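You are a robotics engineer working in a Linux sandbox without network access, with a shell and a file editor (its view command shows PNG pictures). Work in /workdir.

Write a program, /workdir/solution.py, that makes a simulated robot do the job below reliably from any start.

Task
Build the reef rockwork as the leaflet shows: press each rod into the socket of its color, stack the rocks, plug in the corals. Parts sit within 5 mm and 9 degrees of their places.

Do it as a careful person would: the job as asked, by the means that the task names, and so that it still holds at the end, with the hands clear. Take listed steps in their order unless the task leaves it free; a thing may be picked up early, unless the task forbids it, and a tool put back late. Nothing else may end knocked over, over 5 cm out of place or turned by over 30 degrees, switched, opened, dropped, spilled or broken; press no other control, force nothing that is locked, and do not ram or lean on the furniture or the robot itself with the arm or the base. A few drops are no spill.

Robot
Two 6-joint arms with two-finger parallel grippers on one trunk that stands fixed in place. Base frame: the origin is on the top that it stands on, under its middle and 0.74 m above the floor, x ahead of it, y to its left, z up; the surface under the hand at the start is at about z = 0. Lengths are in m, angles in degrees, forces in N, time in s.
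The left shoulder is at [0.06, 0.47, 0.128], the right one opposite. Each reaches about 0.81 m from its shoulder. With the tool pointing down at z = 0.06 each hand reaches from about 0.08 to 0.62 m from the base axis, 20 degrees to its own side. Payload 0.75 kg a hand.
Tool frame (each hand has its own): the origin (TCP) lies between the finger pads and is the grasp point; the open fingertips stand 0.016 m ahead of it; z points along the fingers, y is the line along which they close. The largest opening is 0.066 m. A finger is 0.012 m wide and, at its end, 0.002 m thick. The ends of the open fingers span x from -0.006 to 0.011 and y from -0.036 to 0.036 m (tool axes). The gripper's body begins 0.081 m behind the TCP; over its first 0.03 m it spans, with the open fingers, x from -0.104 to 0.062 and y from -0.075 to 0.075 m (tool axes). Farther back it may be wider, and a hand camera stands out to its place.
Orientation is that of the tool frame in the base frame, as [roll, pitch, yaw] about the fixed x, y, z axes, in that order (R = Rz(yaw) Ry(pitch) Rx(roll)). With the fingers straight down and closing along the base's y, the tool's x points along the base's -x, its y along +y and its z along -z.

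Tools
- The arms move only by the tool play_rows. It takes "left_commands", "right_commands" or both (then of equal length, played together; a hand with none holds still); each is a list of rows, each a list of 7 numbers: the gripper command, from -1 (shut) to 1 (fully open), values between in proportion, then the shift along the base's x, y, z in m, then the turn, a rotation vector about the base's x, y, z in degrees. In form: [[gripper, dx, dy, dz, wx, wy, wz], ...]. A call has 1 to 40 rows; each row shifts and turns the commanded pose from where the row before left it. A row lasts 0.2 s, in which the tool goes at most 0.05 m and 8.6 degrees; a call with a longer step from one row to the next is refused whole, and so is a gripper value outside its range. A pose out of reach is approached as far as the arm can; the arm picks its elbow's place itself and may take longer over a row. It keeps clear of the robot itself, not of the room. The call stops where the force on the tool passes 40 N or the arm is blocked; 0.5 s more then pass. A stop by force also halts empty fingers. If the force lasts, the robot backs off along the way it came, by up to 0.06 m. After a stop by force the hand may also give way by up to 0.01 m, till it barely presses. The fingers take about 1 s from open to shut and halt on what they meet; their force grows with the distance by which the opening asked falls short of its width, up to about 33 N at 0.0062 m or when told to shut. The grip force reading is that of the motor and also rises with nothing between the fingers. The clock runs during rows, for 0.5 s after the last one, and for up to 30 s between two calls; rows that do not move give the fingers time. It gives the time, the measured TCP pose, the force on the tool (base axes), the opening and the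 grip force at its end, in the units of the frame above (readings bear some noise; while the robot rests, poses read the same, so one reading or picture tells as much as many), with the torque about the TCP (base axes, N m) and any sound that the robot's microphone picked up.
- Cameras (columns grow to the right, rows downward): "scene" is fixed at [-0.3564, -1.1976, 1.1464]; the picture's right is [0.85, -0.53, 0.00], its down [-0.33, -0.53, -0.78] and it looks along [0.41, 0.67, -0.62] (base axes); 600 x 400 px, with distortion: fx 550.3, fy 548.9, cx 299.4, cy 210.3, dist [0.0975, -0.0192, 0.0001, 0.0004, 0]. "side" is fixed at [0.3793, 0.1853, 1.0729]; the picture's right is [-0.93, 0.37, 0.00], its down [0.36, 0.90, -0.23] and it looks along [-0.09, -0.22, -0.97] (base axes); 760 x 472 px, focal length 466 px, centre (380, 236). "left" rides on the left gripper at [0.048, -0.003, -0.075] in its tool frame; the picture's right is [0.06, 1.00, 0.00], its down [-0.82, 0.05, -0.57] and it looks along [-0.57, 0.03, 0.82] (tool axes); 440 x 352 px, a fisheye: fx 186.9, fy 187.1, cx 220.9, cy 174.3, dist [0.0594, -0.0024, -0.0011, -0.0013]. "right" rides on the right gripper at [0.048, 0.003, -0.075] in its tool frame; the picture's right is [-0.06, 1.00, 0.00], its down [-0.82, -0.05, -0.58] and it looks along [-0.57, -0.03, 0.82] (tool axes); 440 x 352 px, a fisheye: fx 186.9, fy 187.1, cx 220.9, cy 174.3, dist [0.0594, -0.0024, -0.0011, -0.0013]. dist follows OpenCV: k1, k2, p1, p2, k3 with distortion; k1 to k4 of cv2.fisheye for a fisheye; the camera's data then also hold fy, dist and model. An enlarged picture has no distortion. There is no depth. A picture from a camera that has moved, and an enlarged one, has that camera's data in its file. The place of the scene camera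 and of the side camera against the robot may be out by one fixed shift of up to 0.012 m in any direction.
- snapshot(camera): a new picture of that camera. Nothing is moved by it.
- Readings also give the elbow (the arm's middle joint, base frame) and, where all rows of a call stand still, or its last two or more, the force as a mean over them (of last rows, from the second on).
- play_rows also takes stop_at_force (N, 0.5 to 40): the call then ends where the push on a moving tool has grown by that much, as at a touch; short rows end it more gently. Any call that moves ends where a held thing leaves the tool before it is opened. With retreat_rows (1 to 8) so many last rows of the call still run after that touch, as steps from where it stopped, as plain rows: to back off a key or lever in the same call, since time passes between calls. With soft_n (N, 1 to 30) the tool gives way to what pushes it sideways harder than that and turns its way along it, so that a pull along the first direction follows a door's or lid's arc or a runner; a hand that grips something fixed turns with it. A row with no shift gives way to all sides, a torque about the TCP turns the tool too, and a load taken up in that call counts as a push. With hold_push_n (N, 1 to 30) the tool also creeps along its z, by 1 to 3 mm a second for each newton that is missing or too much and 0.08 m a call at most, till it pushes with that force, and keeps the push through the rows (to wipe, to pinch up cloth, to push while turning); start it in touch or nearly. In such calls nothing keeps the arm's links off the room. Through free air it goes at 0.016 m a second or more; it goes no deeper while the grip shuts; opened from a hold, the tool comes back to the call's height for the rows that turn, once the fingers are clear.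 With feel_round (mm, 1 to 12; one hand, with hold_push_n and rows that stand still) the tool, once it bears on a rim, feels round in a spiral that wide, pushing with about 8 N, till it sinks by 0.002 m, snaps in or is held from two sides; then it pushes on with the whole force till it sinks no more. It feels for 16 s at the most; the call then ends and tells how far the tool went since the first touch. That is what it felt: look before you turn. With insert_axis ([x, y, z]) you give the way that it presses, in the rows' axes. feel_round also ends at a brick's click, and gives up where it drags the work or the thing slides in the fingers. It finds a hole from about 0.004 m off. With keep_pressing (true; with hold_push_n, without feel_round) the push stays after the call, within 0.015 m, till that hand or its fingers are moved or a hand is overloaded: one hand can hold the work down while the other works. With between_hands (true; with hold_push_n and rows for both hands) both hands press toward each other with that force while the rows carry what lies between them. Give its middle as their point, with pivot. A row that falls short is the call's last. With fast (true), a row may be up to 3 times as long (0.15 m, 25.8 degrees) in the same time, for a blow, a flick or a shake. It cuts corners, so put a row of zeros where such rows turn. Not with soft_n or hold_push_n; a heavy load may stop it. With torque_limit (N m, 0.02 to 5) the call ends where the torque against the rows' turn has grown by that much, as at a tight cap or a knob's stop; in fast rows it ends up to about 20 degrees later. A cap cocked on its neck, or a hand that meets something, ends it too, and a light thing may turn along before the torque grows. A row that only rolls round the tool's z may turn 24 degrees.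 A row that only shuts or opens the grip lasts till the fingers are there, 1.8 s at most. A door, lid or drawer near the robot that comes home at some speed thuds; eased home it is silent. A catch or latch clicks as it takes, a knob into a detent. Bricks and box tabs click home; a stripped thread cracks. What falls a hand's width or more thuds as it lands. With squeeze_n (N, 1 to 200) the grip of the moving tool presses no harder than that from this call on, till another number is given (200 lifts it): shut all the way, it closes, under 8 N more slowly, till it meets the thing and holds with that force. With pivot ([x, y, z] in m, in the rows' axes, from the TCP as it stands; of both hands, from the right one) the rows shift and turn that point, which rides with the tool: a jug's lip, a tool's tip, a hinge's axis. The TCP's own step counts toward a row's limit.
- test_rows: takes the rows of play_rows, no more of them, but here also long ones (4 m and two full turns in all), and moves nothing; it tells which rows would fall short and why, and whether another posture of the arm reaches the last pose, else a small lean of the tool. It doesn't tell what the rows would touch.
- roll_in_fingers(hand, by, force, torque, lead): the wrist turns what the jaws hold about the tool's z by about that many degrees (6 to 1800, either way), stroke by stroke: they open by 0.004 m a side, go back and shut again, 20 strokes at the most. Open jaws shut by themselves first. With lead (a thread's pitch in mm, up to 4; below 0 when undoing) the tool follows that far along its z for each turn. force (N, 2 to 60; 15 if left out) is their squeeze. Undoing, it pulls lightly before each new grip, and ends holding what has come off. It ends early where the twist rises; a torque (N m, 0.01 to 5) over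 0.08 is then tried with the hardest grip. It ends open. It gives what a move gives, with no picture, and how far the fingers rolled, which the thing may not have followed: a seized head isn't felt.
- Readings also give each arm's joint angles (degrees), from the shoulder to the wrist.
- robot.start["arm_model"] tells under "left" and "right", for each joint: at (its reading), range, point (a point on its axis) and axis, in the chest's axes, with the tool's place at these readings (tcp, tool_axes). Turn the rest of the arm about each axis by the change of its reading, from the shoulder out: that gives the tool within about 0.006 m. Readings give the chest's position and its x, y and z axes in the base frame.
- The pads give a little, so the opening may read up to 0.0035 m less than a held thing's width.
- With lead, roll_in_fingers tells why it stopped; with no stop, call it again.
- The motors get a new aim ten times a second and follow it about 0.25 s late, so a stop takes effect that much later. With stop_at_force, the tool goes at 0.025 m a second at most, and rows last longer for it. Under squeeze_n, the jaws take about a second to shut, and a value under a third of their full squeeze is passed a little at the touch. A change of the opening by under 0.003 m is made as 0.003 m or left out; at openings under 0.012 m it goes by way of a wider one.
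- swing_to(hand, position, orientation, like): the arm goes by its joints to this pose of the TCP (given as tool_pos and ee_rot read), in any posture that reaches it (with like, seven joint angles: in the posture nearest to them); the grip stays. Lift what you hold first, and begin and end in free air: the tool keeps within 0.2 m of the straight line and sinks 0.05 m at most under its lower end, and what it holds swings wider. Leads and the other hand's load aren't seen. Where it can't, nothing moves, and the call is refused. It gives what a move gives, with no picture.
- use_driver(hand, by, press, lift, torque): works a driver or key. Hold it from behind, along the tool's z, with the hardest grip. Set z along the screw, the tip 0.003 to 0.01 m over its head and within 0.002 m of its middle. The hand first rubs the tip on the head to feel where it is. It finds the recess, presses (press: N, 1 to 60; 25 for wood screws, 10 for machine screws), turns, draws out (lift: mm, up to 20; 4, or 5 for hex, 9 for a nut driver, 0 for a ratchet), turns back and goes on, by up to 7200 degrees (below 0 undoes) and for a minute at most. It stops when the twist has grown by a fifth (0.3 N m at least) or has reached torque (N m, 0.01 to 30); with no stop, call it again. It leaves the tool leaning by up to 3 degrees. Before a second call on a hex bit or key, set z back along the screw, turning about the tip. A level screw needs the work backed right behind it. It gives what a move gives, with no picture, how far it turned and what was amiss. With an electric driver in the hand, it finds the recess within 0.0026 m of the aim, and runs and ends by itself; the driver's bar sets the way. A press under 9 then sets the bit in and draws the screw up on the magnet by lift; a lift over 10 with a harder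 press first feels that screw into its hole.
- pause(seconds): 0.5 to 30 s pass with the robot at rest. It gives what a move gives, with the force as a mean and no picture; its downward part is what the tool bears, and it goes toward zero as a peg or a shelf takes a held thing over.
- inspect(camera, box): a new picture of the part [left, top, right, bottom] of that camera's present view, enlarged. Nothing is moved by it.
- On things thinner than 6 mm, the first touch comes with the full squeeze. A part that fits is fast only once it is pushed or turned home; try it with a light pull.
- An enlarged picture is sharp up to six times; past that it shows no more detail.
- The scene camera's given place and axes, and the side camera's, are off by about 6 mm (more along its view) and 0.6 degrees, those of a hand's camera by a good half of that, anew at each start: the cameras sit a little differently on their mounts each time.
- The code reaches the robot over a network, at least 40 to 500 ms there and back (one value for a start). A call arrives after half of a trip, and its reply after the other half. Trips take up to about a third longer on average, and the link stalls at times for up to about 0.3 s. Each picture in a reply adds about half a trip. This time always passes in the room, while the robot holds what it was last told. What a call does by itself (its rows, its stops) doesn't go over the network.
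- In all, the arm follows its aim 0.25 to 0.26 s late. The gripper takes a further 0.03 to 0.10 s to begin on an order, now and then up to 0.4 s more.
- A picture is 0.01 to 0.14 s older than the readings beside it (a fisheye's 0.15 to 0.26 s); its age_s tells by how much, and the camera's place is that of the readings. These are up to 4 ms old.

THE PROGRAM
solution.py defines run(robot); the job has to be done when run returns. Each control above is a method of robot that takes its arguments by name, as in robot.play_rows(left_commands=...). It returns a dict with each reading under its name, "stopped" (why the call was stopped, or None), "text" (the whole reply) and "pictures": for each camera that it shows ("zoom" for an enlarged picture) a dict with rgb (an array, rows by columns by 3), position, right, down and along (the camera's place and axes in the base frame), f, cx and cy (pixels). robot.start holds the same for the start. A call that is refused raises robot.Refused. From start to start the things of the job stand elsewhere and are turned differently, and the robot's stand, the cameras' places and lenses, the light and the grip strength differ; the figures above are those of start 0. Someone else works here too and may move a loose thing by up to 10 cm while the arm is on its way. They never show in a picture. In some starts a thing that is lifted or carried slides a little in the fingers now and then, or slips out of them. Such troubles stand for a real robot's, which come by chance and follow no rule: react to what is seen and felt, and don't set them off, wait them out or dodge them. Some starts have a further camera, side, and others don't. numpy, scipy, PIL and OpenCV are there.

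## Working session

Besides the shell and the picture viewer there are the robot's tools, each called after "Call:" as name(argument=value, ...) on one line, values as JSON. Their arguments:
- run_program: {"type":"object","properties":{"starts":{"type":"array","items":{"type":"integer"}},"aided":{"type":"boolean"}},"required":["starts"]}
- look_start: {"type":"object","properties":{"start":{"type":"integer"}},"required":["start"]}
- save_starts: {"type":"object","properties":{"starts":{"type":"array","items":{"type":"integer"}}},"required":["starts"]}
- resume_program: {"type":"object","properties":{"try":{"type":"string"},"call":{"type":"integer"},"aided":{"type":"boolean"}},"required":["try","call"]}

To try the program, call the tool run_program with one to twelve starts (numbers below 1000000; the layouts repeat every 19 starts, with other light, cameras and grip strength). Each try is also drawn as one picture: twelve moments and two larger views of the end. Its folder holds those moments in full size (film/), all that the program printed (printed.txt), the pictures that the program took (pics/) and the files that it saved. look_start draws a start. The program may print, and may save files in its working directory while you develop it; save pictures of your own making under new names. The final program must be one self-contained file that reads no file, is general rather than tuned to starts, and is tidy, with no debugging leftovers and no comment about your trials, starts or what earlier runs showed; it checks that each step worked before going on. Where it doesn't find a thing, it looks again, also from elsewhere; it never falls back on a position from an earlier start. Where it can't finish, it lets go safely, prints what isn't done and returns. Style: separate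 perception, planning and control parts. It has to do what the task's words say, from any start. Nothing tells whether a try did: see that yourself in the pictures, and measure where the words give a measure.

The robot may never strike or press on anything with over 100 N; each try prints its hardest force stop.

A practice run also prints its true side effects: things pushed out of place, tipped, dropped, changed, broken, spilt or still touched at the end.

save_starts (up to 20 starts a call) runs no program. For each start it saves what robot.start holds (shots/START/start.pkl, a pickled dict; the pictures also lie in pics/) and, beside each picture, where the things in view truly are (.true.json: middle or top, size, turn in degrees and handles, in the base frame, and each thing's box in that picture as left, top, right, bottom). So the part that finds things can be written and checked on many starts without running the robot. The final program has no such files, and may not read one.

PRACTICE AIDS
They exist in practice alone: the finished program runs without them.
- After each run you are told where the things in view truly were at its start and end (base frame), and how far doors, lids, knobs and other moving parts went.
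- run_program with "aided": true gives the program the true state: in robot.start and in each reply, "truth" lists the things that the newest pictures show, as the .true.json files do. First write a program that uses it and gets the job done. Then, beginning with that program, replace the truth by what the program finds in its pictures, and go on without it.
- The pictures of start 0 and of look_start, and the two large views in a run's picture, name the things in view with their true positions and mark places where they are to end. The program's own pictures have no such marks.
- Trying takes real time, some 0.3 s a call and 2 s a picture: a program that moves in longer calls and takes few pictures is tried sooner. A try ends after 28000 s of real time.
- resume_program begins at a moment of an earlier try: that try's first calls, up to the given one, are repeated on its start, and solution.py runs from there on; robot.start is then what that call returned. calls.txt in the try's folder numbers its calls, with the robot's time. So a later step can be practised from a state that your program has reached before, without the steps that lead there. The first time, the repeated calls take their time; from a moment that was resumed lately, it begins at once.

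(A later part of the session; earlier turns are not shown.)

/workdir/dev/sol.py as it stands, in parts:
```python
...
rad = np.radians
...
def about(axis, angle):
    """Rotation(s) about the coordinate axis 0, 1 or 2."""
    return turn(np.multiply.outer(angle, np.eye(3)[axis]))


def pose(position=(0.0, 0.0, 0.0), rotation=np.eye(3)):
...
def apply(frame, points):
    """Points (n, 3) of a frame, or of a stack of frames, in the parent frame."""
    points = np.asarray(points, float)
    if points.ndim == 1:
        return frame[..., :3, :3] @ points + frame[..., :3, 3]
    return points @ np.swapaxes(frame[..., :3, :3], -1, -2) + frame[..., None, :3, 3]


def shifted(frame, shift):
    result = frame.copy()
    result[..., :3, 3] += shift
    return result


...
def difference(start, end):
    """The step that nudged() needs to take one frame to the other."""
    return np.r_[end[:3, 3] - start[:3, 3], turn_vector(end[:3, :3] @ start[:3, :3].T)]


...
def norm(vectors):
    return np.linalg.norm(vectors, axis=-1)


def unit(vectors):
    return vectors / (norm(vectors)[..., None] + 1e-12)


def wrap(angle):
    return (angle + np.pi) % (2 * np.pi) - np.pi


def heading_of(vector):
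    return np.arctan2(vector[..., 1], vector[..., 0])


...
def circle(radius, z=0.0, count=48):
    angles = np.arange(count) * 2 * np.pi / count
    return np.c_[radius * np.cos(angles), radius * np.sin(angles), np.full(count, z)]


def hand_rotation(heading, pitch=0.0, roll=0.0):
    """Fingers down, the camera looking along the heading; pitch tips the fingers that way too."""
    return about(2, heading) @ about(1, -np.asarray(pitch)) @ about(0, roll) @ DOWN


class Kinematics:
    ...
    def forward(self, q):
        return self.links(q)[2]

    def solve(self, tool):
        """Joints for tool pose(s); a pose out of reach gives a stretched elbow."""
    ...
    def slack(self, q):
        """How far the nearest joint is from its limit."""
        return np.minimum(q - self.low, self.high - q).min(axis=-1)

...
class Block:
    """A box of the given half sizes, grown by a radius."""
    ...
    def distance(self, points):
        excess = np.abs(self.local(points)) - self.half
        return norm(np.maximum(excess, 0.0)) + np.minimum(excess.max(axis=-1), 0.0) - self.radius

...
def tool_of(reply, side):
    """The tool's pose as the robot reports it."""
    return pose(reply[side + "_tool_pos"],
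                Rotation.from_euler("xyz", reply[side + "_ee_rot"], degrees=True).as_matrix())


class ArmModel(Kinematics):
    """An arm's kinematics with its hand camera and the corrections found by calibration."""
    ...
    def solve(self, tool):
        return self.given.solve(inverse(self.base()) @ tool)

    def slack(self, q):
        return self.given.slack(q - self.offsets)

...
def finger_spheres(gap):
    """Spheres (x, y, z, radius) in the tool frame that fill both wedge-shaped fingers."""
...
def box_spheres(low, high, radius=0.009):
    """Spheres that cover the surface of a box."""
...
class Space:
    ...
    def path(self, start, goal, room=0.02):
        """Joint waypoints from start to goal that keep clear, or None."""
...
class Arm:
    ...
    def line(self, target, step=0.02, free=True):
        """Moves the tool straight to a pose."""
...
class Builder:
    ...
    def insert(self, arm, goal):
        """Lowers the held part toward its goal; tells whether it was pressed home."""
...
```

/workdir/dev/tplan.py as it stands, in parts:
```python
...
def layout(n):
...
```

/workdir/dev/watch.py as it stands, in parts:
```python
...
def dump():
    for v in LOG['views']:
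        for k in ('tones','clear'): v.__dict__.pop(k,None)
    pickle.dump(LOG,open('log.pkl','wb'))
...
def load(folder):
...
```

Call:
run_program(starts=[19], aided=true)

```text
start 19: the program ran to its end; ended at 105 s after 143 calls; force stops 0; side effects: none; picture: runs/025_start19/film.png
truly, at the start (base frame, m): rock base plate middle [0.242, -0.013, 0.009], turned 70.0 degrees; white rock middle [0.56, -0.303, 0.021], turned 79.0 degrees; beige rock middle [0.15, -0.32, 0.021], turned -23.0 degrees; purple rock middle [0.444, -0.369, 0.025], turned -147.0 degrees; pink rock middle [0.074, 0.281, 0.016], turned 34.0 degrees; grey rock middle [0.416, 0.276, 0.018], turned 1.0 degrees; long arch rock middle [0.427, 0.103, 0.015], turned -96.0 degrees; teal staghorn coral middle [0.428, -0.235, 0.028], turned 28.0 degrees; orange polyp coral middle [0.407, -0.14, 0.019], turned -71.0 degrees; green brain coral middle [0.241, -0.299, 0.013], turned -75.0 degrees; orange rod middle [0.267, 0.337, 0.06], turned -95.0 degrees; yellow rod middle [0.262, 0.282, 0.044], turned -95.0 degrees; green rod middle [0.272, 0.391, 0.051], turned -95.0 degrees; frag holder middle [0.311, -0.286, 0.014], turned -93.0 degrees; leaflet middle [0.582, 0.063, 0.133], turned -88.0 degrees; rod holder middle [0.267, 0.337, 0.014], turned -95.0 degrees
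truly, at the end (base frame, m): rock base plate middle [0.242, -0.013, 0.009], turned 70.0 degrees; white rock middle [0.56, -0.303, 0.021], turned 79.0 degrees; beige rock middle [0.15, -0.32, 0.021], turned -23.0 degrees; purple rock middle [0.444, -0.369, 0.025], turned -147.0 degrees; pink rock middle [0.074, 0.281, 0.016], turned 34.0 degrees; grey rock middle [0.416, 0.276, 0.018], turned 1.0 degrees; long arch rock middle [0.427, 0.103, 0.015], turned -96.0 degrees; teal staghorn coral middle [0.428, -0.235, 0.028], turned 28.0 degrees; orange polyp coral middle [0.407, -0.14, 0.019], turned -71.0 degrees; green brain coral middle [0.241, -0.299, 0.013], turned -75.0 degrees; orange rod middle [0.267, 0.337, 0.06], turned -95.0 degrees; yellow rod middle [0.262, 0.282, 0.044], turned -95.0 degrees; green rod middle [0.272, 0.391, 0.051], turned -95.0 degrees; frag holder middle [0.311, -0.286, 0.014], turned -93.0 degrees; leaflet middle [0.582, 0.063, 0.133], turned -88.0 degrees; rod holder middle [0.267, 0.337, 0.014], turned -95.0 degrees
0 beige Y-6 [p0 r0] Y-7 [p9 r0] Y-5 [p-12 r0] Y-1 [p0 r-8]
0 pink Y-11 [p19 r0] Y1 [p20 r-7] Y-9 [p-12 r0] Y-10 [p30 r-6]
2 beige n-31 n-30 n-28 n-29 n-28 n-28 n-32 n-30 n-28 n-29 n-28 n-29 n-30 n-33 n-35 n-35 n-29 n-27 n-28 n-30 n-27 n-33 n-32
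3 purple n-17 n-21 n-22 n-16 n-16 n-16 n-17 n-16 n-17 n-16 n-13 n-13 n-13 n-13 n-17 n-17 n-13 n-13 n-13 n-13 n-13 n-13 n-13 n-17 Y-13 [p-25 r7] n-13 n-14 n-28 n-23 Y-23 [p30 r-6] n-22 n-22 n-23 n-43
13 purple Y-5 [p9 r0] Y-3 [p19 r0] n-9 Y-3 [p-12 r0] Y-2 [p10 r7]
14 purple n-6 n-4 n-7 n-6 n-5 n-1 n-3 n-2 n-4 n-8 n-1 n-9 n-1 n-2 n-1 Y-1 [p-25 r-7] n-3 n-1 n-14 n-3 n-14 n-4 n-14 n-4 n-10 n-11 n-14 Y-1 [p30 r6] n-17 n-17 n-6 n-20 n-21 n-9 n-22 n-24 n-29 n-29 n-35 n-2 Y-1 [p40 r6] n-8
16 teal n-24 Y-28 [p52 r0] n-24 n-26 Y-30 [p52 r0] n-30 n-29 n-32 n-28 n-26 n-34 n-30 n-29 n-30 n-34 n-35 Y-8 [p0 r0] Y-12 [p0 r0]
5 teal Y1 [p-19 r0] Y-2 [p-19 r0] Y0 [p-33 r0] Y-5 [p29 r0]
6 green b Y-0 [p-19 r0] Y-1 [p-33 r0] Y-6 [p-19 r0] Y-6 [p-33 r0]
6 beige Y-1 [p-12 r0] n-4 Y-1 [p19 r0] Y-5 [p0 r0] Y0 [p-25 r0]
```

```bash
cd /workdir && cat > solution.py <<'E'
import sys,pickle; sys.path.insert(0,'/workdir/dev')
from sol import *
def run(robot):
    g=np.random.default_rng(2); out=[]
    for grip in (1.0,0.0):
        robot.play_rows(left_commands=[[grip,0,0,0,0,0,0]]*5,right_commands=[[grip,0,0,0,0,0,0]]*5); n0=len(out)
        while len(out)<n0+(450 if grip else 150):
            side='right' if g.random()<.7 else 'left'; m=ArmModel(robot.start,side); t0=tool_of(robot.start,side); q0=m.solve(t0)
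            head=rad(g.uniform(-105,30))*m.outward; z=g.uniform(.008,.08)
            R=hand_rotation(head+g.uniform(-3.1,3.1),rad(g.uniform(-40,65)),rad(g.normal(0,14)))
            rr=np.arange(.25,.05,-.007)
            tools=pose(np.c_[m.shoulder[:2]+np.outer(rr,[np.cos(head),np.sin(head)]),np.full(len(rr),z)],R)
            q=m.solve(tools); ok=(m.slack(q)>0)&(np.abs(np.diff(q,axis=0,prepend=q[:1])).max(1)<.3)
            n=len(ok) if ok.all() else np.argmin(ok)
            if n<14: continue
            qs=np.vstack([np.linspace(q0,q[0],11)[1:-1],q[:n]])
            T=[t0]+list(m.forward(qs)); rows=[[grip,*d[:3].tolist(),*np.degrees(d[3:]).tolist()] for d in (difference(a,b) for a,b in zip(T,T[1:]))]
            try: text=robot.test_rows(**{side+'_commands':rows})['text']
            except robot.Refused as e: text='REF '+str(e)
            out.append((side,qs,text,grip))
    pickle.dump(out,open('probe.pkl','wb'))
E
```

```text
(no output)
```

Call:
run_program(starts=[19], aided=true)

```text
start 19: the program ran to its end; ended at 81 s after 602 calls; force stops 0; side effects: none; picture: runs/026_start19/film.png
truly, at the start (base frame, m): rock base plate middle [0.242, -0.013, 0.009], turned 70.0 degrees; white rock middle [0.56, -0.303, 0.021], turned 79.0 degrees; beige rock middle [0.15, -0.32, 0.021], turned -23.0 degrees; purple rock middle [0.444, -0.369, 0.025], turned -147.0 degrees; pink rock middle [0.074, 0.281, 0.016], turned 34.0 degrees; grey rock middle [0.416, 0.276, 0.018], turned 1.0 degrees; long arch rock middle [0.427, 0.103, 0.015], turned -96.0 degrees; teal staghorn coral middle [0.428, -0.235, 0.028], turned 28.0 degrees; orange polyp coral middle [0.407, -0.14, 0.019], turned -71.0 degrees; green brain coral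 middle [0.241, -0.299, 0.013], turned -75.0 degrees; orange rod middle [0.267, 0.337, 0.06], turned -95.0 degrees; yellow rod middle [0.262, 0.282, 0.044], turned -95.0 degrees; green rod middle [0.272, 0.391, 0.051], turned -95.0 degrees; frag holder middle [0.311, -0.286, 0.014], turned -93.0 degrees; leaflet middle [0.582, 0.063, 0.133], turned -88.0 degrees; rod holder middle [0.267, 0.337, 0.014], turned -95.0 degrees
truly, at the end (base frame, m): rock base plate middle [0.242, -0.013, 0.009], turned 70.0 degrees; white rock middle [0.56, -0.303, 0.021], turned 79.0 degrees; beige rock middle [0.15, -0.32, 0.021], turned -23.0 degrees; purple rock middle [0.444, -0.369, 0.025], turned -147.0 degrees; pink rock middle [0.074, 0.281, 0.016], turned 34.0 degrees; grey rock middle [0.416, 0.276, 0.018], turned 1.0 degrees; long arch rock middle [0.427, 0.103, 0.015], turned -96.0 degrees; teal staghorn coral middle [0.428, -0.235, 0.028], turned 28.0 degrees; orange polyp coral middle [0.407, -0.14, 0.019], turned -71.0 degrees; green brain coral middle [0.241, -0.299, 0.013], turned -75.0 degrees; orange rod middle [0.267, 0.337, 0.06], turned -95.0 degrees; yellow rod middle [0.262, 0.282, 0.044], turned -95.0 degrees; green rod middle [0.272, 0.391, 0.051], turned -95.0 degrees; frag holder middle [0.311, -0.286, 0.014], turned -93.0 degrees; leaflet middle [0.582, 0.063, 0.133], turned -88.0 degrees; rod holder middle [0.267, 0.337, 0.014], turned -95.0 degrees
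```

```bash
cd /workdir && cat > dev/keepout.py <<'E'
import sys,re; sys.path.insert(0,'/workdir/dev')
from watch import *
st=pickle.load(open('/workdir/shots/19/start.pkl','rb'))
M={s:ArmModel(st,s) for s in ('left','right')}
out=pickle.load(open('/workdir/runs/026_start19/probe.pkl','rb'))
B=[];FREE=[]
for s,qs,t,g in out:
    m=re.search(r"\(row (\d+): the arm would meet the robot's body; short by ([\d.]+) m and ([\d.]+)",t)
    if m and int(m.group(1))>11:
        k=int(m.group(1))-1; a,b=M[s].forward(qs[k-1]),M[s].forward(qs[k]); T=shifted(b,unit(a[:3,3]-b[:3,3])*(float(m.group(2))*.5+.0018))
        B.append((s,T,g))
    elif 'every row' in t: FREE.append((s,M[s].forward(qs[-1]),g))
def local(B):
    # tool poses in the arm's own base frame (the left arm is the right one turned round)
    return np.array([(pose(rotation=about(2,0))@shifted(T,-M[s].shoulder*(1,1,0))) for s,T,g in B]),np.array([M[s].outward for s,T,g in B]),np.array([g for s,T,g in B])
T,O,G=local(B)
if __name__=='__main__':
    print(len(B),len(FREE))
    im=np.full((900,1350,3),255,np.uint8)
    for k,(z,) in enumerate([(0.0,),(-.04,),(-.08,)]):
      for row,side in enumerate((-1,1)):
        ox,oy=150+450*k,225+450*row
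        for t in T[O==side]:
            p=apply(t,np.array([0,0,z])); c=np.clip(p[2]/.15,0,1)
            cv2.circle(im,(int(ox+p[0]*1000),int(oy-p[1]*1000)),2,tuple(int(x) for x in cv2.applyColorMap(np.uint8([[c*255]]),cv2.COLORMAP_JET)[0,0]),-1)
        for R in (100,150,200): cv2.circle(im,(ox,oy),R,(200,200,200),1)
    cv2.imwrite('/tmp/a.png',im)
E
python3 dev/keepout.py; cat > /tmp/s9.py <<'E'
import sys; sys.path.insert(0,'/workdir/dev')
from keepout import *
g=np.random.default_rng(0)
def seg(p,a,b): 
    d=b-a; return norm(p-a-np.clip((p-a)@d/(d@d+1e-9),0,1)[...,None]*d)
def d(x,T,O,G,K):
    S=x[6:].reshape(K,4); P=np.vstack([S[:,:3],S[:,:3]*(1,-1,1)]); r=np.tile(S[:,3],2)
    p=apply(T,P); p[...,1]*=O[:,None]
    return (seg(p,x[:3],x[3:6])-r).min(1)
sel=G==1
for K in (1,2,3,4,5):
    best=None
    for it in range(14):
        x0=np.r_[g.normal(0,.03,2),.03,g.normal(0,.03,2),.03,np.c_[g.normal(0,.03,K),g.uniform(0,.07,K),g.uniform(-.12,0,K),g.uniform(.12,.15,K)].ravel()]
        r=least_squares(lambda x:np.r_[d(x,T[sel],O[sel],G[sel],K),.02*(x-x0)],x0,loss='soft_l1',f_scale=.003,max_nfev=60)
        if best is None or r.cost<best.cost: best=r
    e=d(best.x,T,O,G,K); print(K,(best.x[:6]*1e3).round(),(best.x[6:]*1e3).round().reshape(K,4).tolist(),np.percentile(e[sel]*1e3,[0,5,25,75,95,100]),np.percentile(e[~sel]*1e3,[0,5,25,50,75,95,100]),flush=True)
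E
python3 /tmp/s9.py
```

```text
586 7
1 [ 11.  -1.  19. -43. -14.  18.] [[-3.0, 21.0, -56.0, 161.0]] [-27.9 -12.8  -5.4   6.7  19.5  44.1] [-33.1 -20.8 -13.6  -7.8   1.8  15.5  31.8]
2 [ 13.  -1.  37. -24.  -8.  41.] [[-9.0, 31.0, -92.0, 153.0], [3.0, 34.0, -11.0, 124.0]] [-17.6 -10.6  -3.8   3.7  10.8  35.4] [-25.2 -20.  -12.3  -7.7  -1.    6.5  22.6]
3 [ 12.  -1.  36. -24.  -8.  38.] [[-2.0, 40.0, -78.0, 144.0], [-46.0, 0.0, -160.0, 166.0], [2.0, 33.0, -8.0, 123.0]] [-15.2  -9.   -3.9   3.6   8.5  39.4] [-24.7 -18.5 -12.4  -6.9  -0.9   6.6  16.8]
4 [ 13.  -2.  38. -22. -10.  40.] [[-18.0, -0.0, -133.0, 171.0], [3.0, 33.0, 10.0, 111.0], [-2.0, 49.0, -90.0, 135.0], [0.0, 35.0, -39.0, 132.0]] [-17.   -7.8  -3.3   3.4   8.2  28.5] [-26.9 -19.  -12.8  -7.1  -1.4   6.1  20. ]
5 [-21.  -6.  39.  12.  -0.  34.] [[19.0, 51.0, -28.0, 111.0], [-17.0, 53.0, -26.0, 109.0], [-3.0, 38.0, -83.0, 145.0], [3.0, 32.0, 11.0, 112.0], [-59.0, -7.0, -163.0, 156.0]] [-15.   -8.   -2.9   3.1   7.5  38.7] [-23.7 -17.9 -12.6  -8.1  -0.5   6.   17.4]
```

View /tmp/a.png

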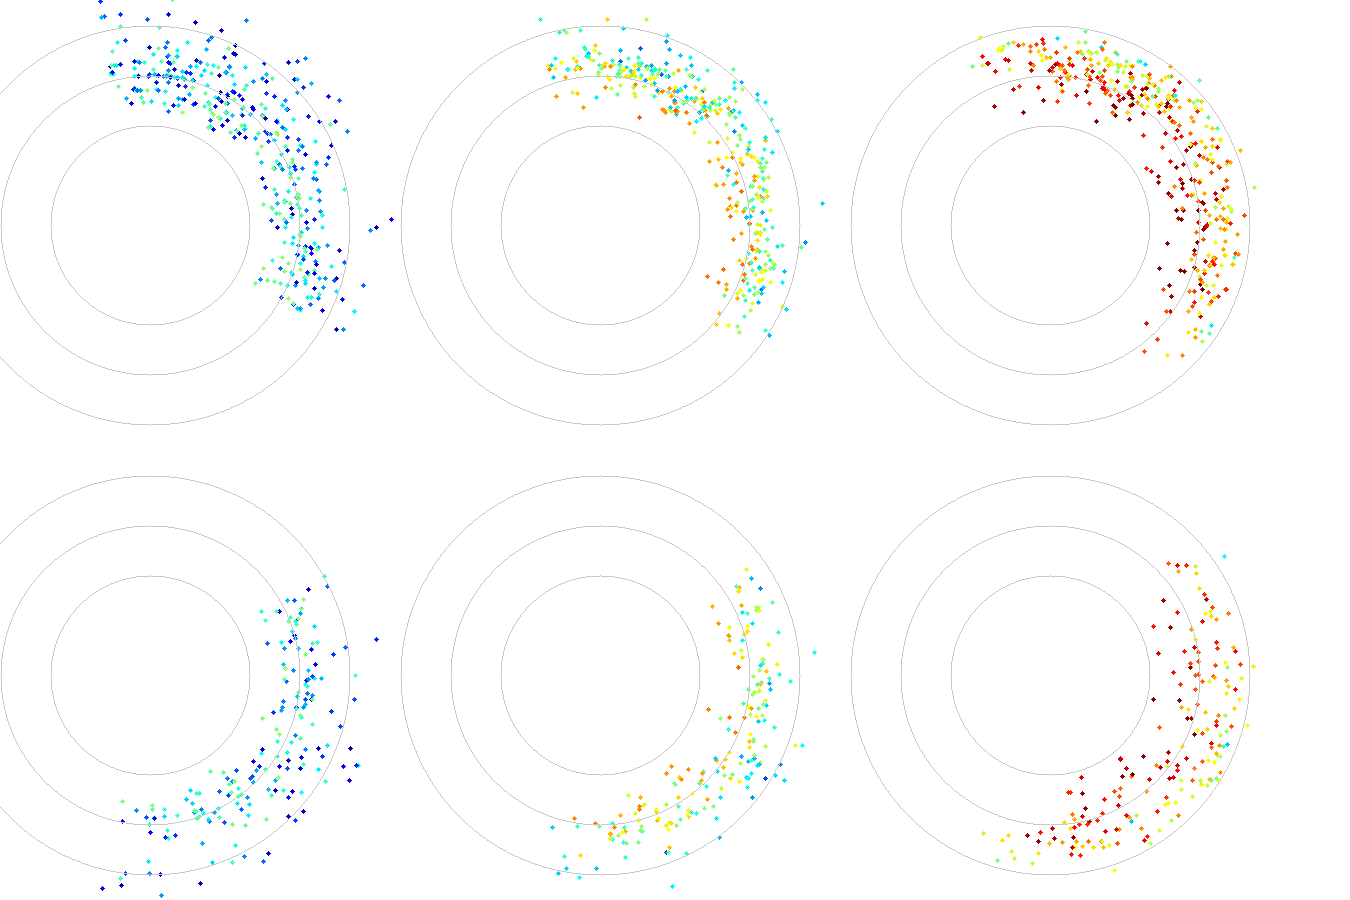

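```bash
cd /workdir && cat > /tmp/s10.py <<'E'
import sys; sys.path.insert(0,'/workdir/dev')
from keepout import *
import tplan
for n,name in ((2,'beige'),(3,'purple'),(14,'purple'),(13,'purple'),(1,'beige'),(6,'purple'),(16,'teal')):
    s,sc=tplan.layout(n); p=[p for p in sc.parts if p.name.startswith(name)][0]; v=p.frame[:2,3]-(.06,-.47)
    print(n,name,'r %.0f head %.0f yaw-rel %.0f'%(norm(v)*1e3,np.degrees(heading_of(v)),np.degrees(wrap(2*(heading_of(p.frame[:3,0])-heading_of(v)))/2)))
groups={'rail':box_spheres((-0.034, -0.076, -0.112), (0.026, 0.076, -0.069)),'fish':box_spheres((0.036, -0.010, -0.099), (0.062, 0.010, -0.077)),'d405':box_spheres((-0.125, -0.028, -0.140), (-0.068, 0.028, -0.085)),'wrist':np.array([(0.0, 0.0, z, 0.042) for z in (-0.13, -0.16, -0.2)])}
def pts(T,O,G):
    P=[];R=[];I=[]
    for k,S in enumerate(groups.values()): P.append(apply(T,S[:,:3])); R.append(S[:,3]); I+= [k]*len(S)
    F=np.where(G[:,None,None]==1,apply(T,finger_spheres(.066)[:,:3]),apply(T,finger_spheres(.033)[:,:3])); P.append(F); R.append(finger_spheres(.066)[:,3]); I+=[4]*F.shape[1]
    P=np.concatenate(P,1); P[...,1]*=O[:,None]; return P,np.concatenate(R),np.array(I)
P,R,I=pts(T,O,G)
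def blk(x): return Block(pose((x[0],x[1],x[2]),about(2,x[7])),np.abs(x[3:6]),x[6])
def d1(x): return (blk(x).distance(P)-R-np.r_[x[8:12],0][I]).min(1)
def d2(x):
    r=norm(P[...,:2]-x[:2]); z=P[...,2]
    D=np.max([r*np.cos(x[2])+z*np.sin(x[2])-x[3],r*np.cos(x[4])+z*np.sin(x[4])-x[5],r*np.cos(x[6])+z*np.sin(x[6])-x[7]],axis=0)
    return (D-R-np.r_[x[8:12],0][I]).min(1)
for f,x0s in ((d1,[[0,0,0,.05,.02,.01,.1,0,0,0,0,0],[0,0,0,.09,.09,.06,.02,0,0,0,0,0],[0,0,0,.02,.02,.04,.09,0.5,0,0,-.03,0]]),(d2,[[0,0,0,.11,.7,.12,1.3,.1,0,0,0,0],[0,0,0,.11,.4,.12,1.0,.1,0,0,-.03,0]])):
    for x0 in x0s:
        r=least_squares(f,np.array(x0,float),loss='soft_l1',f_scale=.003,max_nfev=80); e=f(r.x); print((r.x*1e3).round(),np.percentile(e*1e3,[0,5,25,75,95,100]),np.median(e[G==0]*1e3).round(1))
E
python3 /tmp/s10.py
```

```text
2 beige r 140 head 80 yaw-rel -65
3 purple r 153 head -12 yaw-rel -84
14 purple r 167 head -24 yaw-rel -79
13 purple r 168 head 58 yaw-rel -52
1 beige r 166 head 51 yaw-rel 15
6 purple r 166 head 2 yaw-rel 6
16 teal r 135 head 54 yaw-rel 90
[ -11.    0.   18.   38.   24.   27.   85.  123.  -12.  -26.  -44. -111.] [-20.23  -8.98  -3.29   3.23   9.31  32.68] -0.3
[ -18.  357.   78.  292.  623.  136. -143.  -19.   -1.   -1.   -1.  -47.] [-4.13 -3.36 -1.51  1.78  4.13  6.45] 0.2
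[-11.   0.  45.  38.  24.   0.  86. 119. -12. -27. -44.  10.] [-22.48  -8.27  -3.1    3.16   9.24  32.27] -0.4
[   1.    2. -197.   97. 8469.  909. 2939. -116.    2.    2.    2.  -31.] [-1.16 -0.75 -0.48  0.25  1.48 13.24] -0.1
[    1.     3.  -252.    91. -3662.   433.  2886.  -111.     2.     2.     2.   -31.] [-0.85 -0.65 -0.45  0.23  1.57 16.2 ] -0.2
```

```bash
cd /workdir && python3 - <<'E'
s=open('/tmp/s10.py').read()
s=s[:s.index('for n,name in')]+s[s.index('groups='):s.index('for f,x0s')]+'''
lo=[-.05,-.05,0,0.05,0,0.05,0,0.03,-.05,-.05,-.1,-.05]; hi=[.05,.05,1.57,.2,1.57,.2,1.58,.2,.05,.05,.05,.05]
for x0 in [[0,0,0.01,.11,.7,.12,1.3,.1,0,0,0,0],[0,0,0.1,.11,.4,.12,1.0,.1,0,0,-.03,0]]:
    r=least_squares(d2,np.array(x0,float),bounds=(lo,hi),loss='soft_l1',f_scale=.003,max_nfev=80); e=d2(r.x); print((r.x*1e3).round(),np.percentile(e*1e3,[0,5,25,75,95,100]),np.median(e[G==0]*1e3).round(1))
x=r.x; rr=norm(P[...,:2]-x[:2]); z=P[...,2]
D=np.max([rr*np.cos(x[2])+z*np.sin(x[2])-x[3],rr*np.cos(x[4])+z*np.sin(x[4])-x[5],rr*np.cos(x[6])+z*np.sin(x[6])-x[7]],axis=0)-R-np.r_[x[8:12],0][I]
k=D.argmin(1); C=P[np.arange(len(P)),k]; print(np.bincount(I[k]))
q=np.array([M[s].solve(t) for s,t,g in B])
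im=np.full((900,1350,3),255,np.uint8)
feats=[(np.degrees(heading_of(C)),'azimuth'),(C[:,2]*1e3,'z'),(np.degrees(q[:,5]),'q6'),(np.degrees(q[:,2]),'q3'),(np.degrees(q[:,4]),'q5'),(np.degrees(q[:,3]),'q4')]
for j,(f,name) in enumerate(feats):
    ox,oy=20+450*(j%3),260+450*(j//3)
    for a,b,c in zip((f-f.min())/np.ptp(f)*400,e,I[k]): cv2.circle(im,(int(ox+a),int(oy-b*6000)),2,[(255,0,0),(0,160,0),(0,0,0),(200,0,200),(0,0,255)][c],-1)
    cv2.putText(im,'%s %.0f..%.0f'%(name,f.min(),f.max()),(ox,oy-230),0,.6,(0,0,0)); cv2.line(im,(ox,oy),(ox+400,oy),(150,150,150))
cv2.imwrite('/tmp/a.png',im)
'''
open('/tmp/s11.py','w').write(s)
E
python3 /tmp/s11.py
```

```text
[   2.    3.    0.  114. 1565.  160. 1375.   95.   -8.   -4.  -16.    0.] [-17.04  -8.91  -2.92   2.72   7.78  17.01] 0.1
[   0.    4.    0.  115. 1138.  174. 1580.   76.   -7.   -6.  -16.   -4.] [-17.17  -7.7   -2.76   2.76   7.42  19.32] -0.0
[ 86  21  24   2 453]
```

View /tmp/a.png

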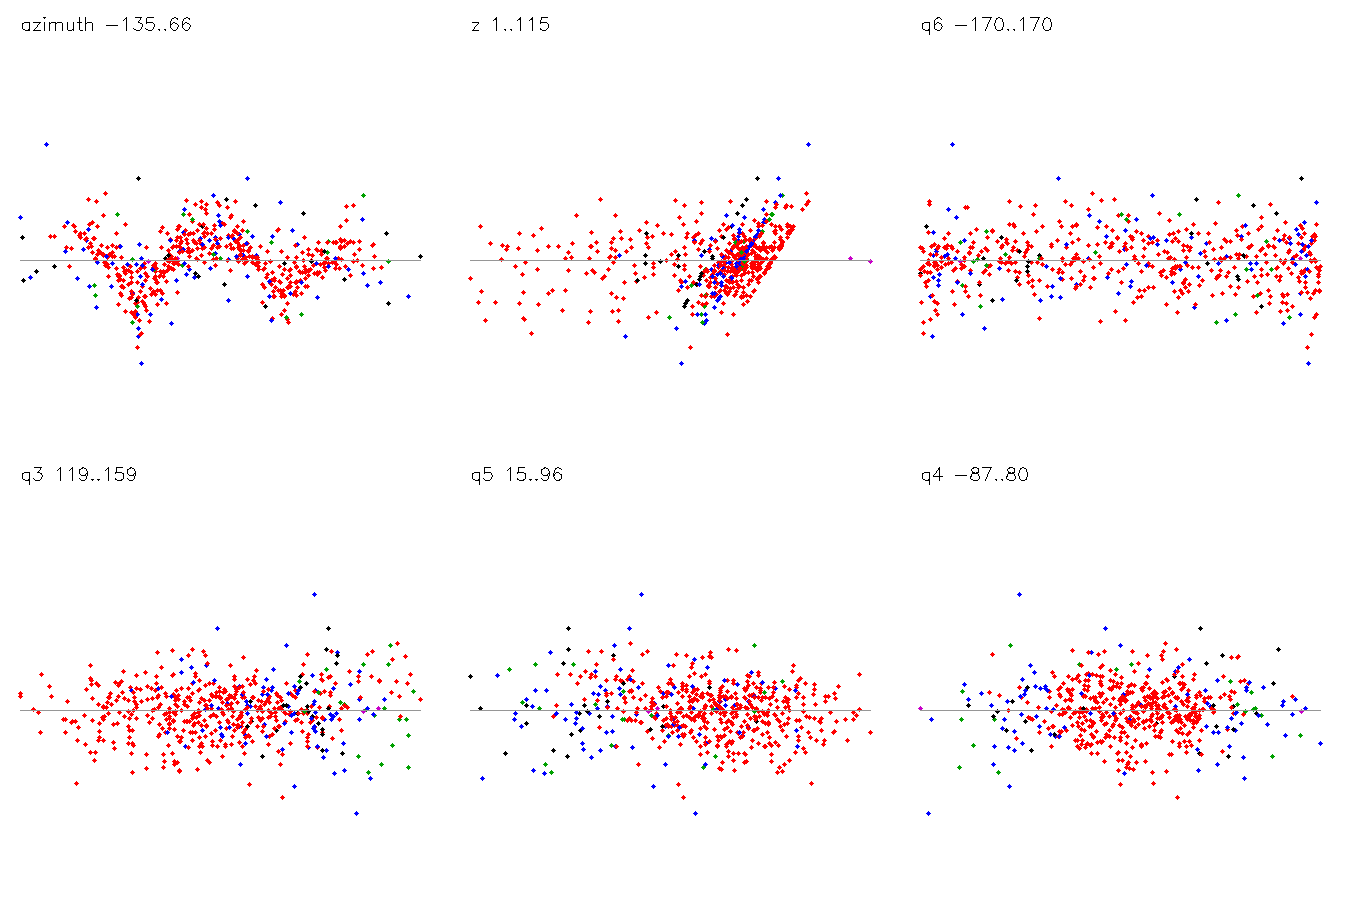

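```bash
cd /workdir && ls dev dev/src && wc -l dev/src/*.py
```

```text
dev:
__pycache__
base.py
build.py
c19.png
c334.png
cal19.pkl
cal271.pkl
cal334.pkl
data
errfit.py
exp_crude.py
exp_shapes.py
fit_007_start10.pkl
fit_007_start12.pkl
harness.py
keepout.py
kin.py
kin2.py
lay.py
lay.txt
learn.py
m.png
m19.png
m2.png
m334.png
mont.py
platefit.py
plot.py
ringdata.py
run_watch.py
shapes.pkl
sol.py
src
sx.py
t.py
t2.py
t3.py
t4.py
t5.py
t6.py
tplan.py
watch.py
zc.py

dev/src:
00_head.py
10_kit.py
20_geometry.py
22_block.py
25_camera.py
28_parts.py
30_view.py
35_contour.py
40_plate.py
45_search.py
47_track.py
50_space.py
55_looks.py
60_grasps.py
70_arm.py
75_crew.py
80_job.py
    14 dev/src/00_head.py
    71 dev/src/10_kit.py
   159 dev/src/20_geometry.py
    39 dev/src/22_block.py
   141 dev/src/25_camera.py
   347 dev/src/28_parts.py
    92 dev/src/30_view.py
   150 dev/src/35_contour.py
    90 dev/src/40_plate.py
   122 dev/src/45_search.py
    86 dev/src/47_track.py
   124 dev/src/50_space.py
    78 dev/src/55_looks.py
   179 dev/src/60_grasps.py
   197 dev/src/70_arm.py
   141 dev/src/75_crew.py
   296 dev/src/80_job.py
  2326 total
```

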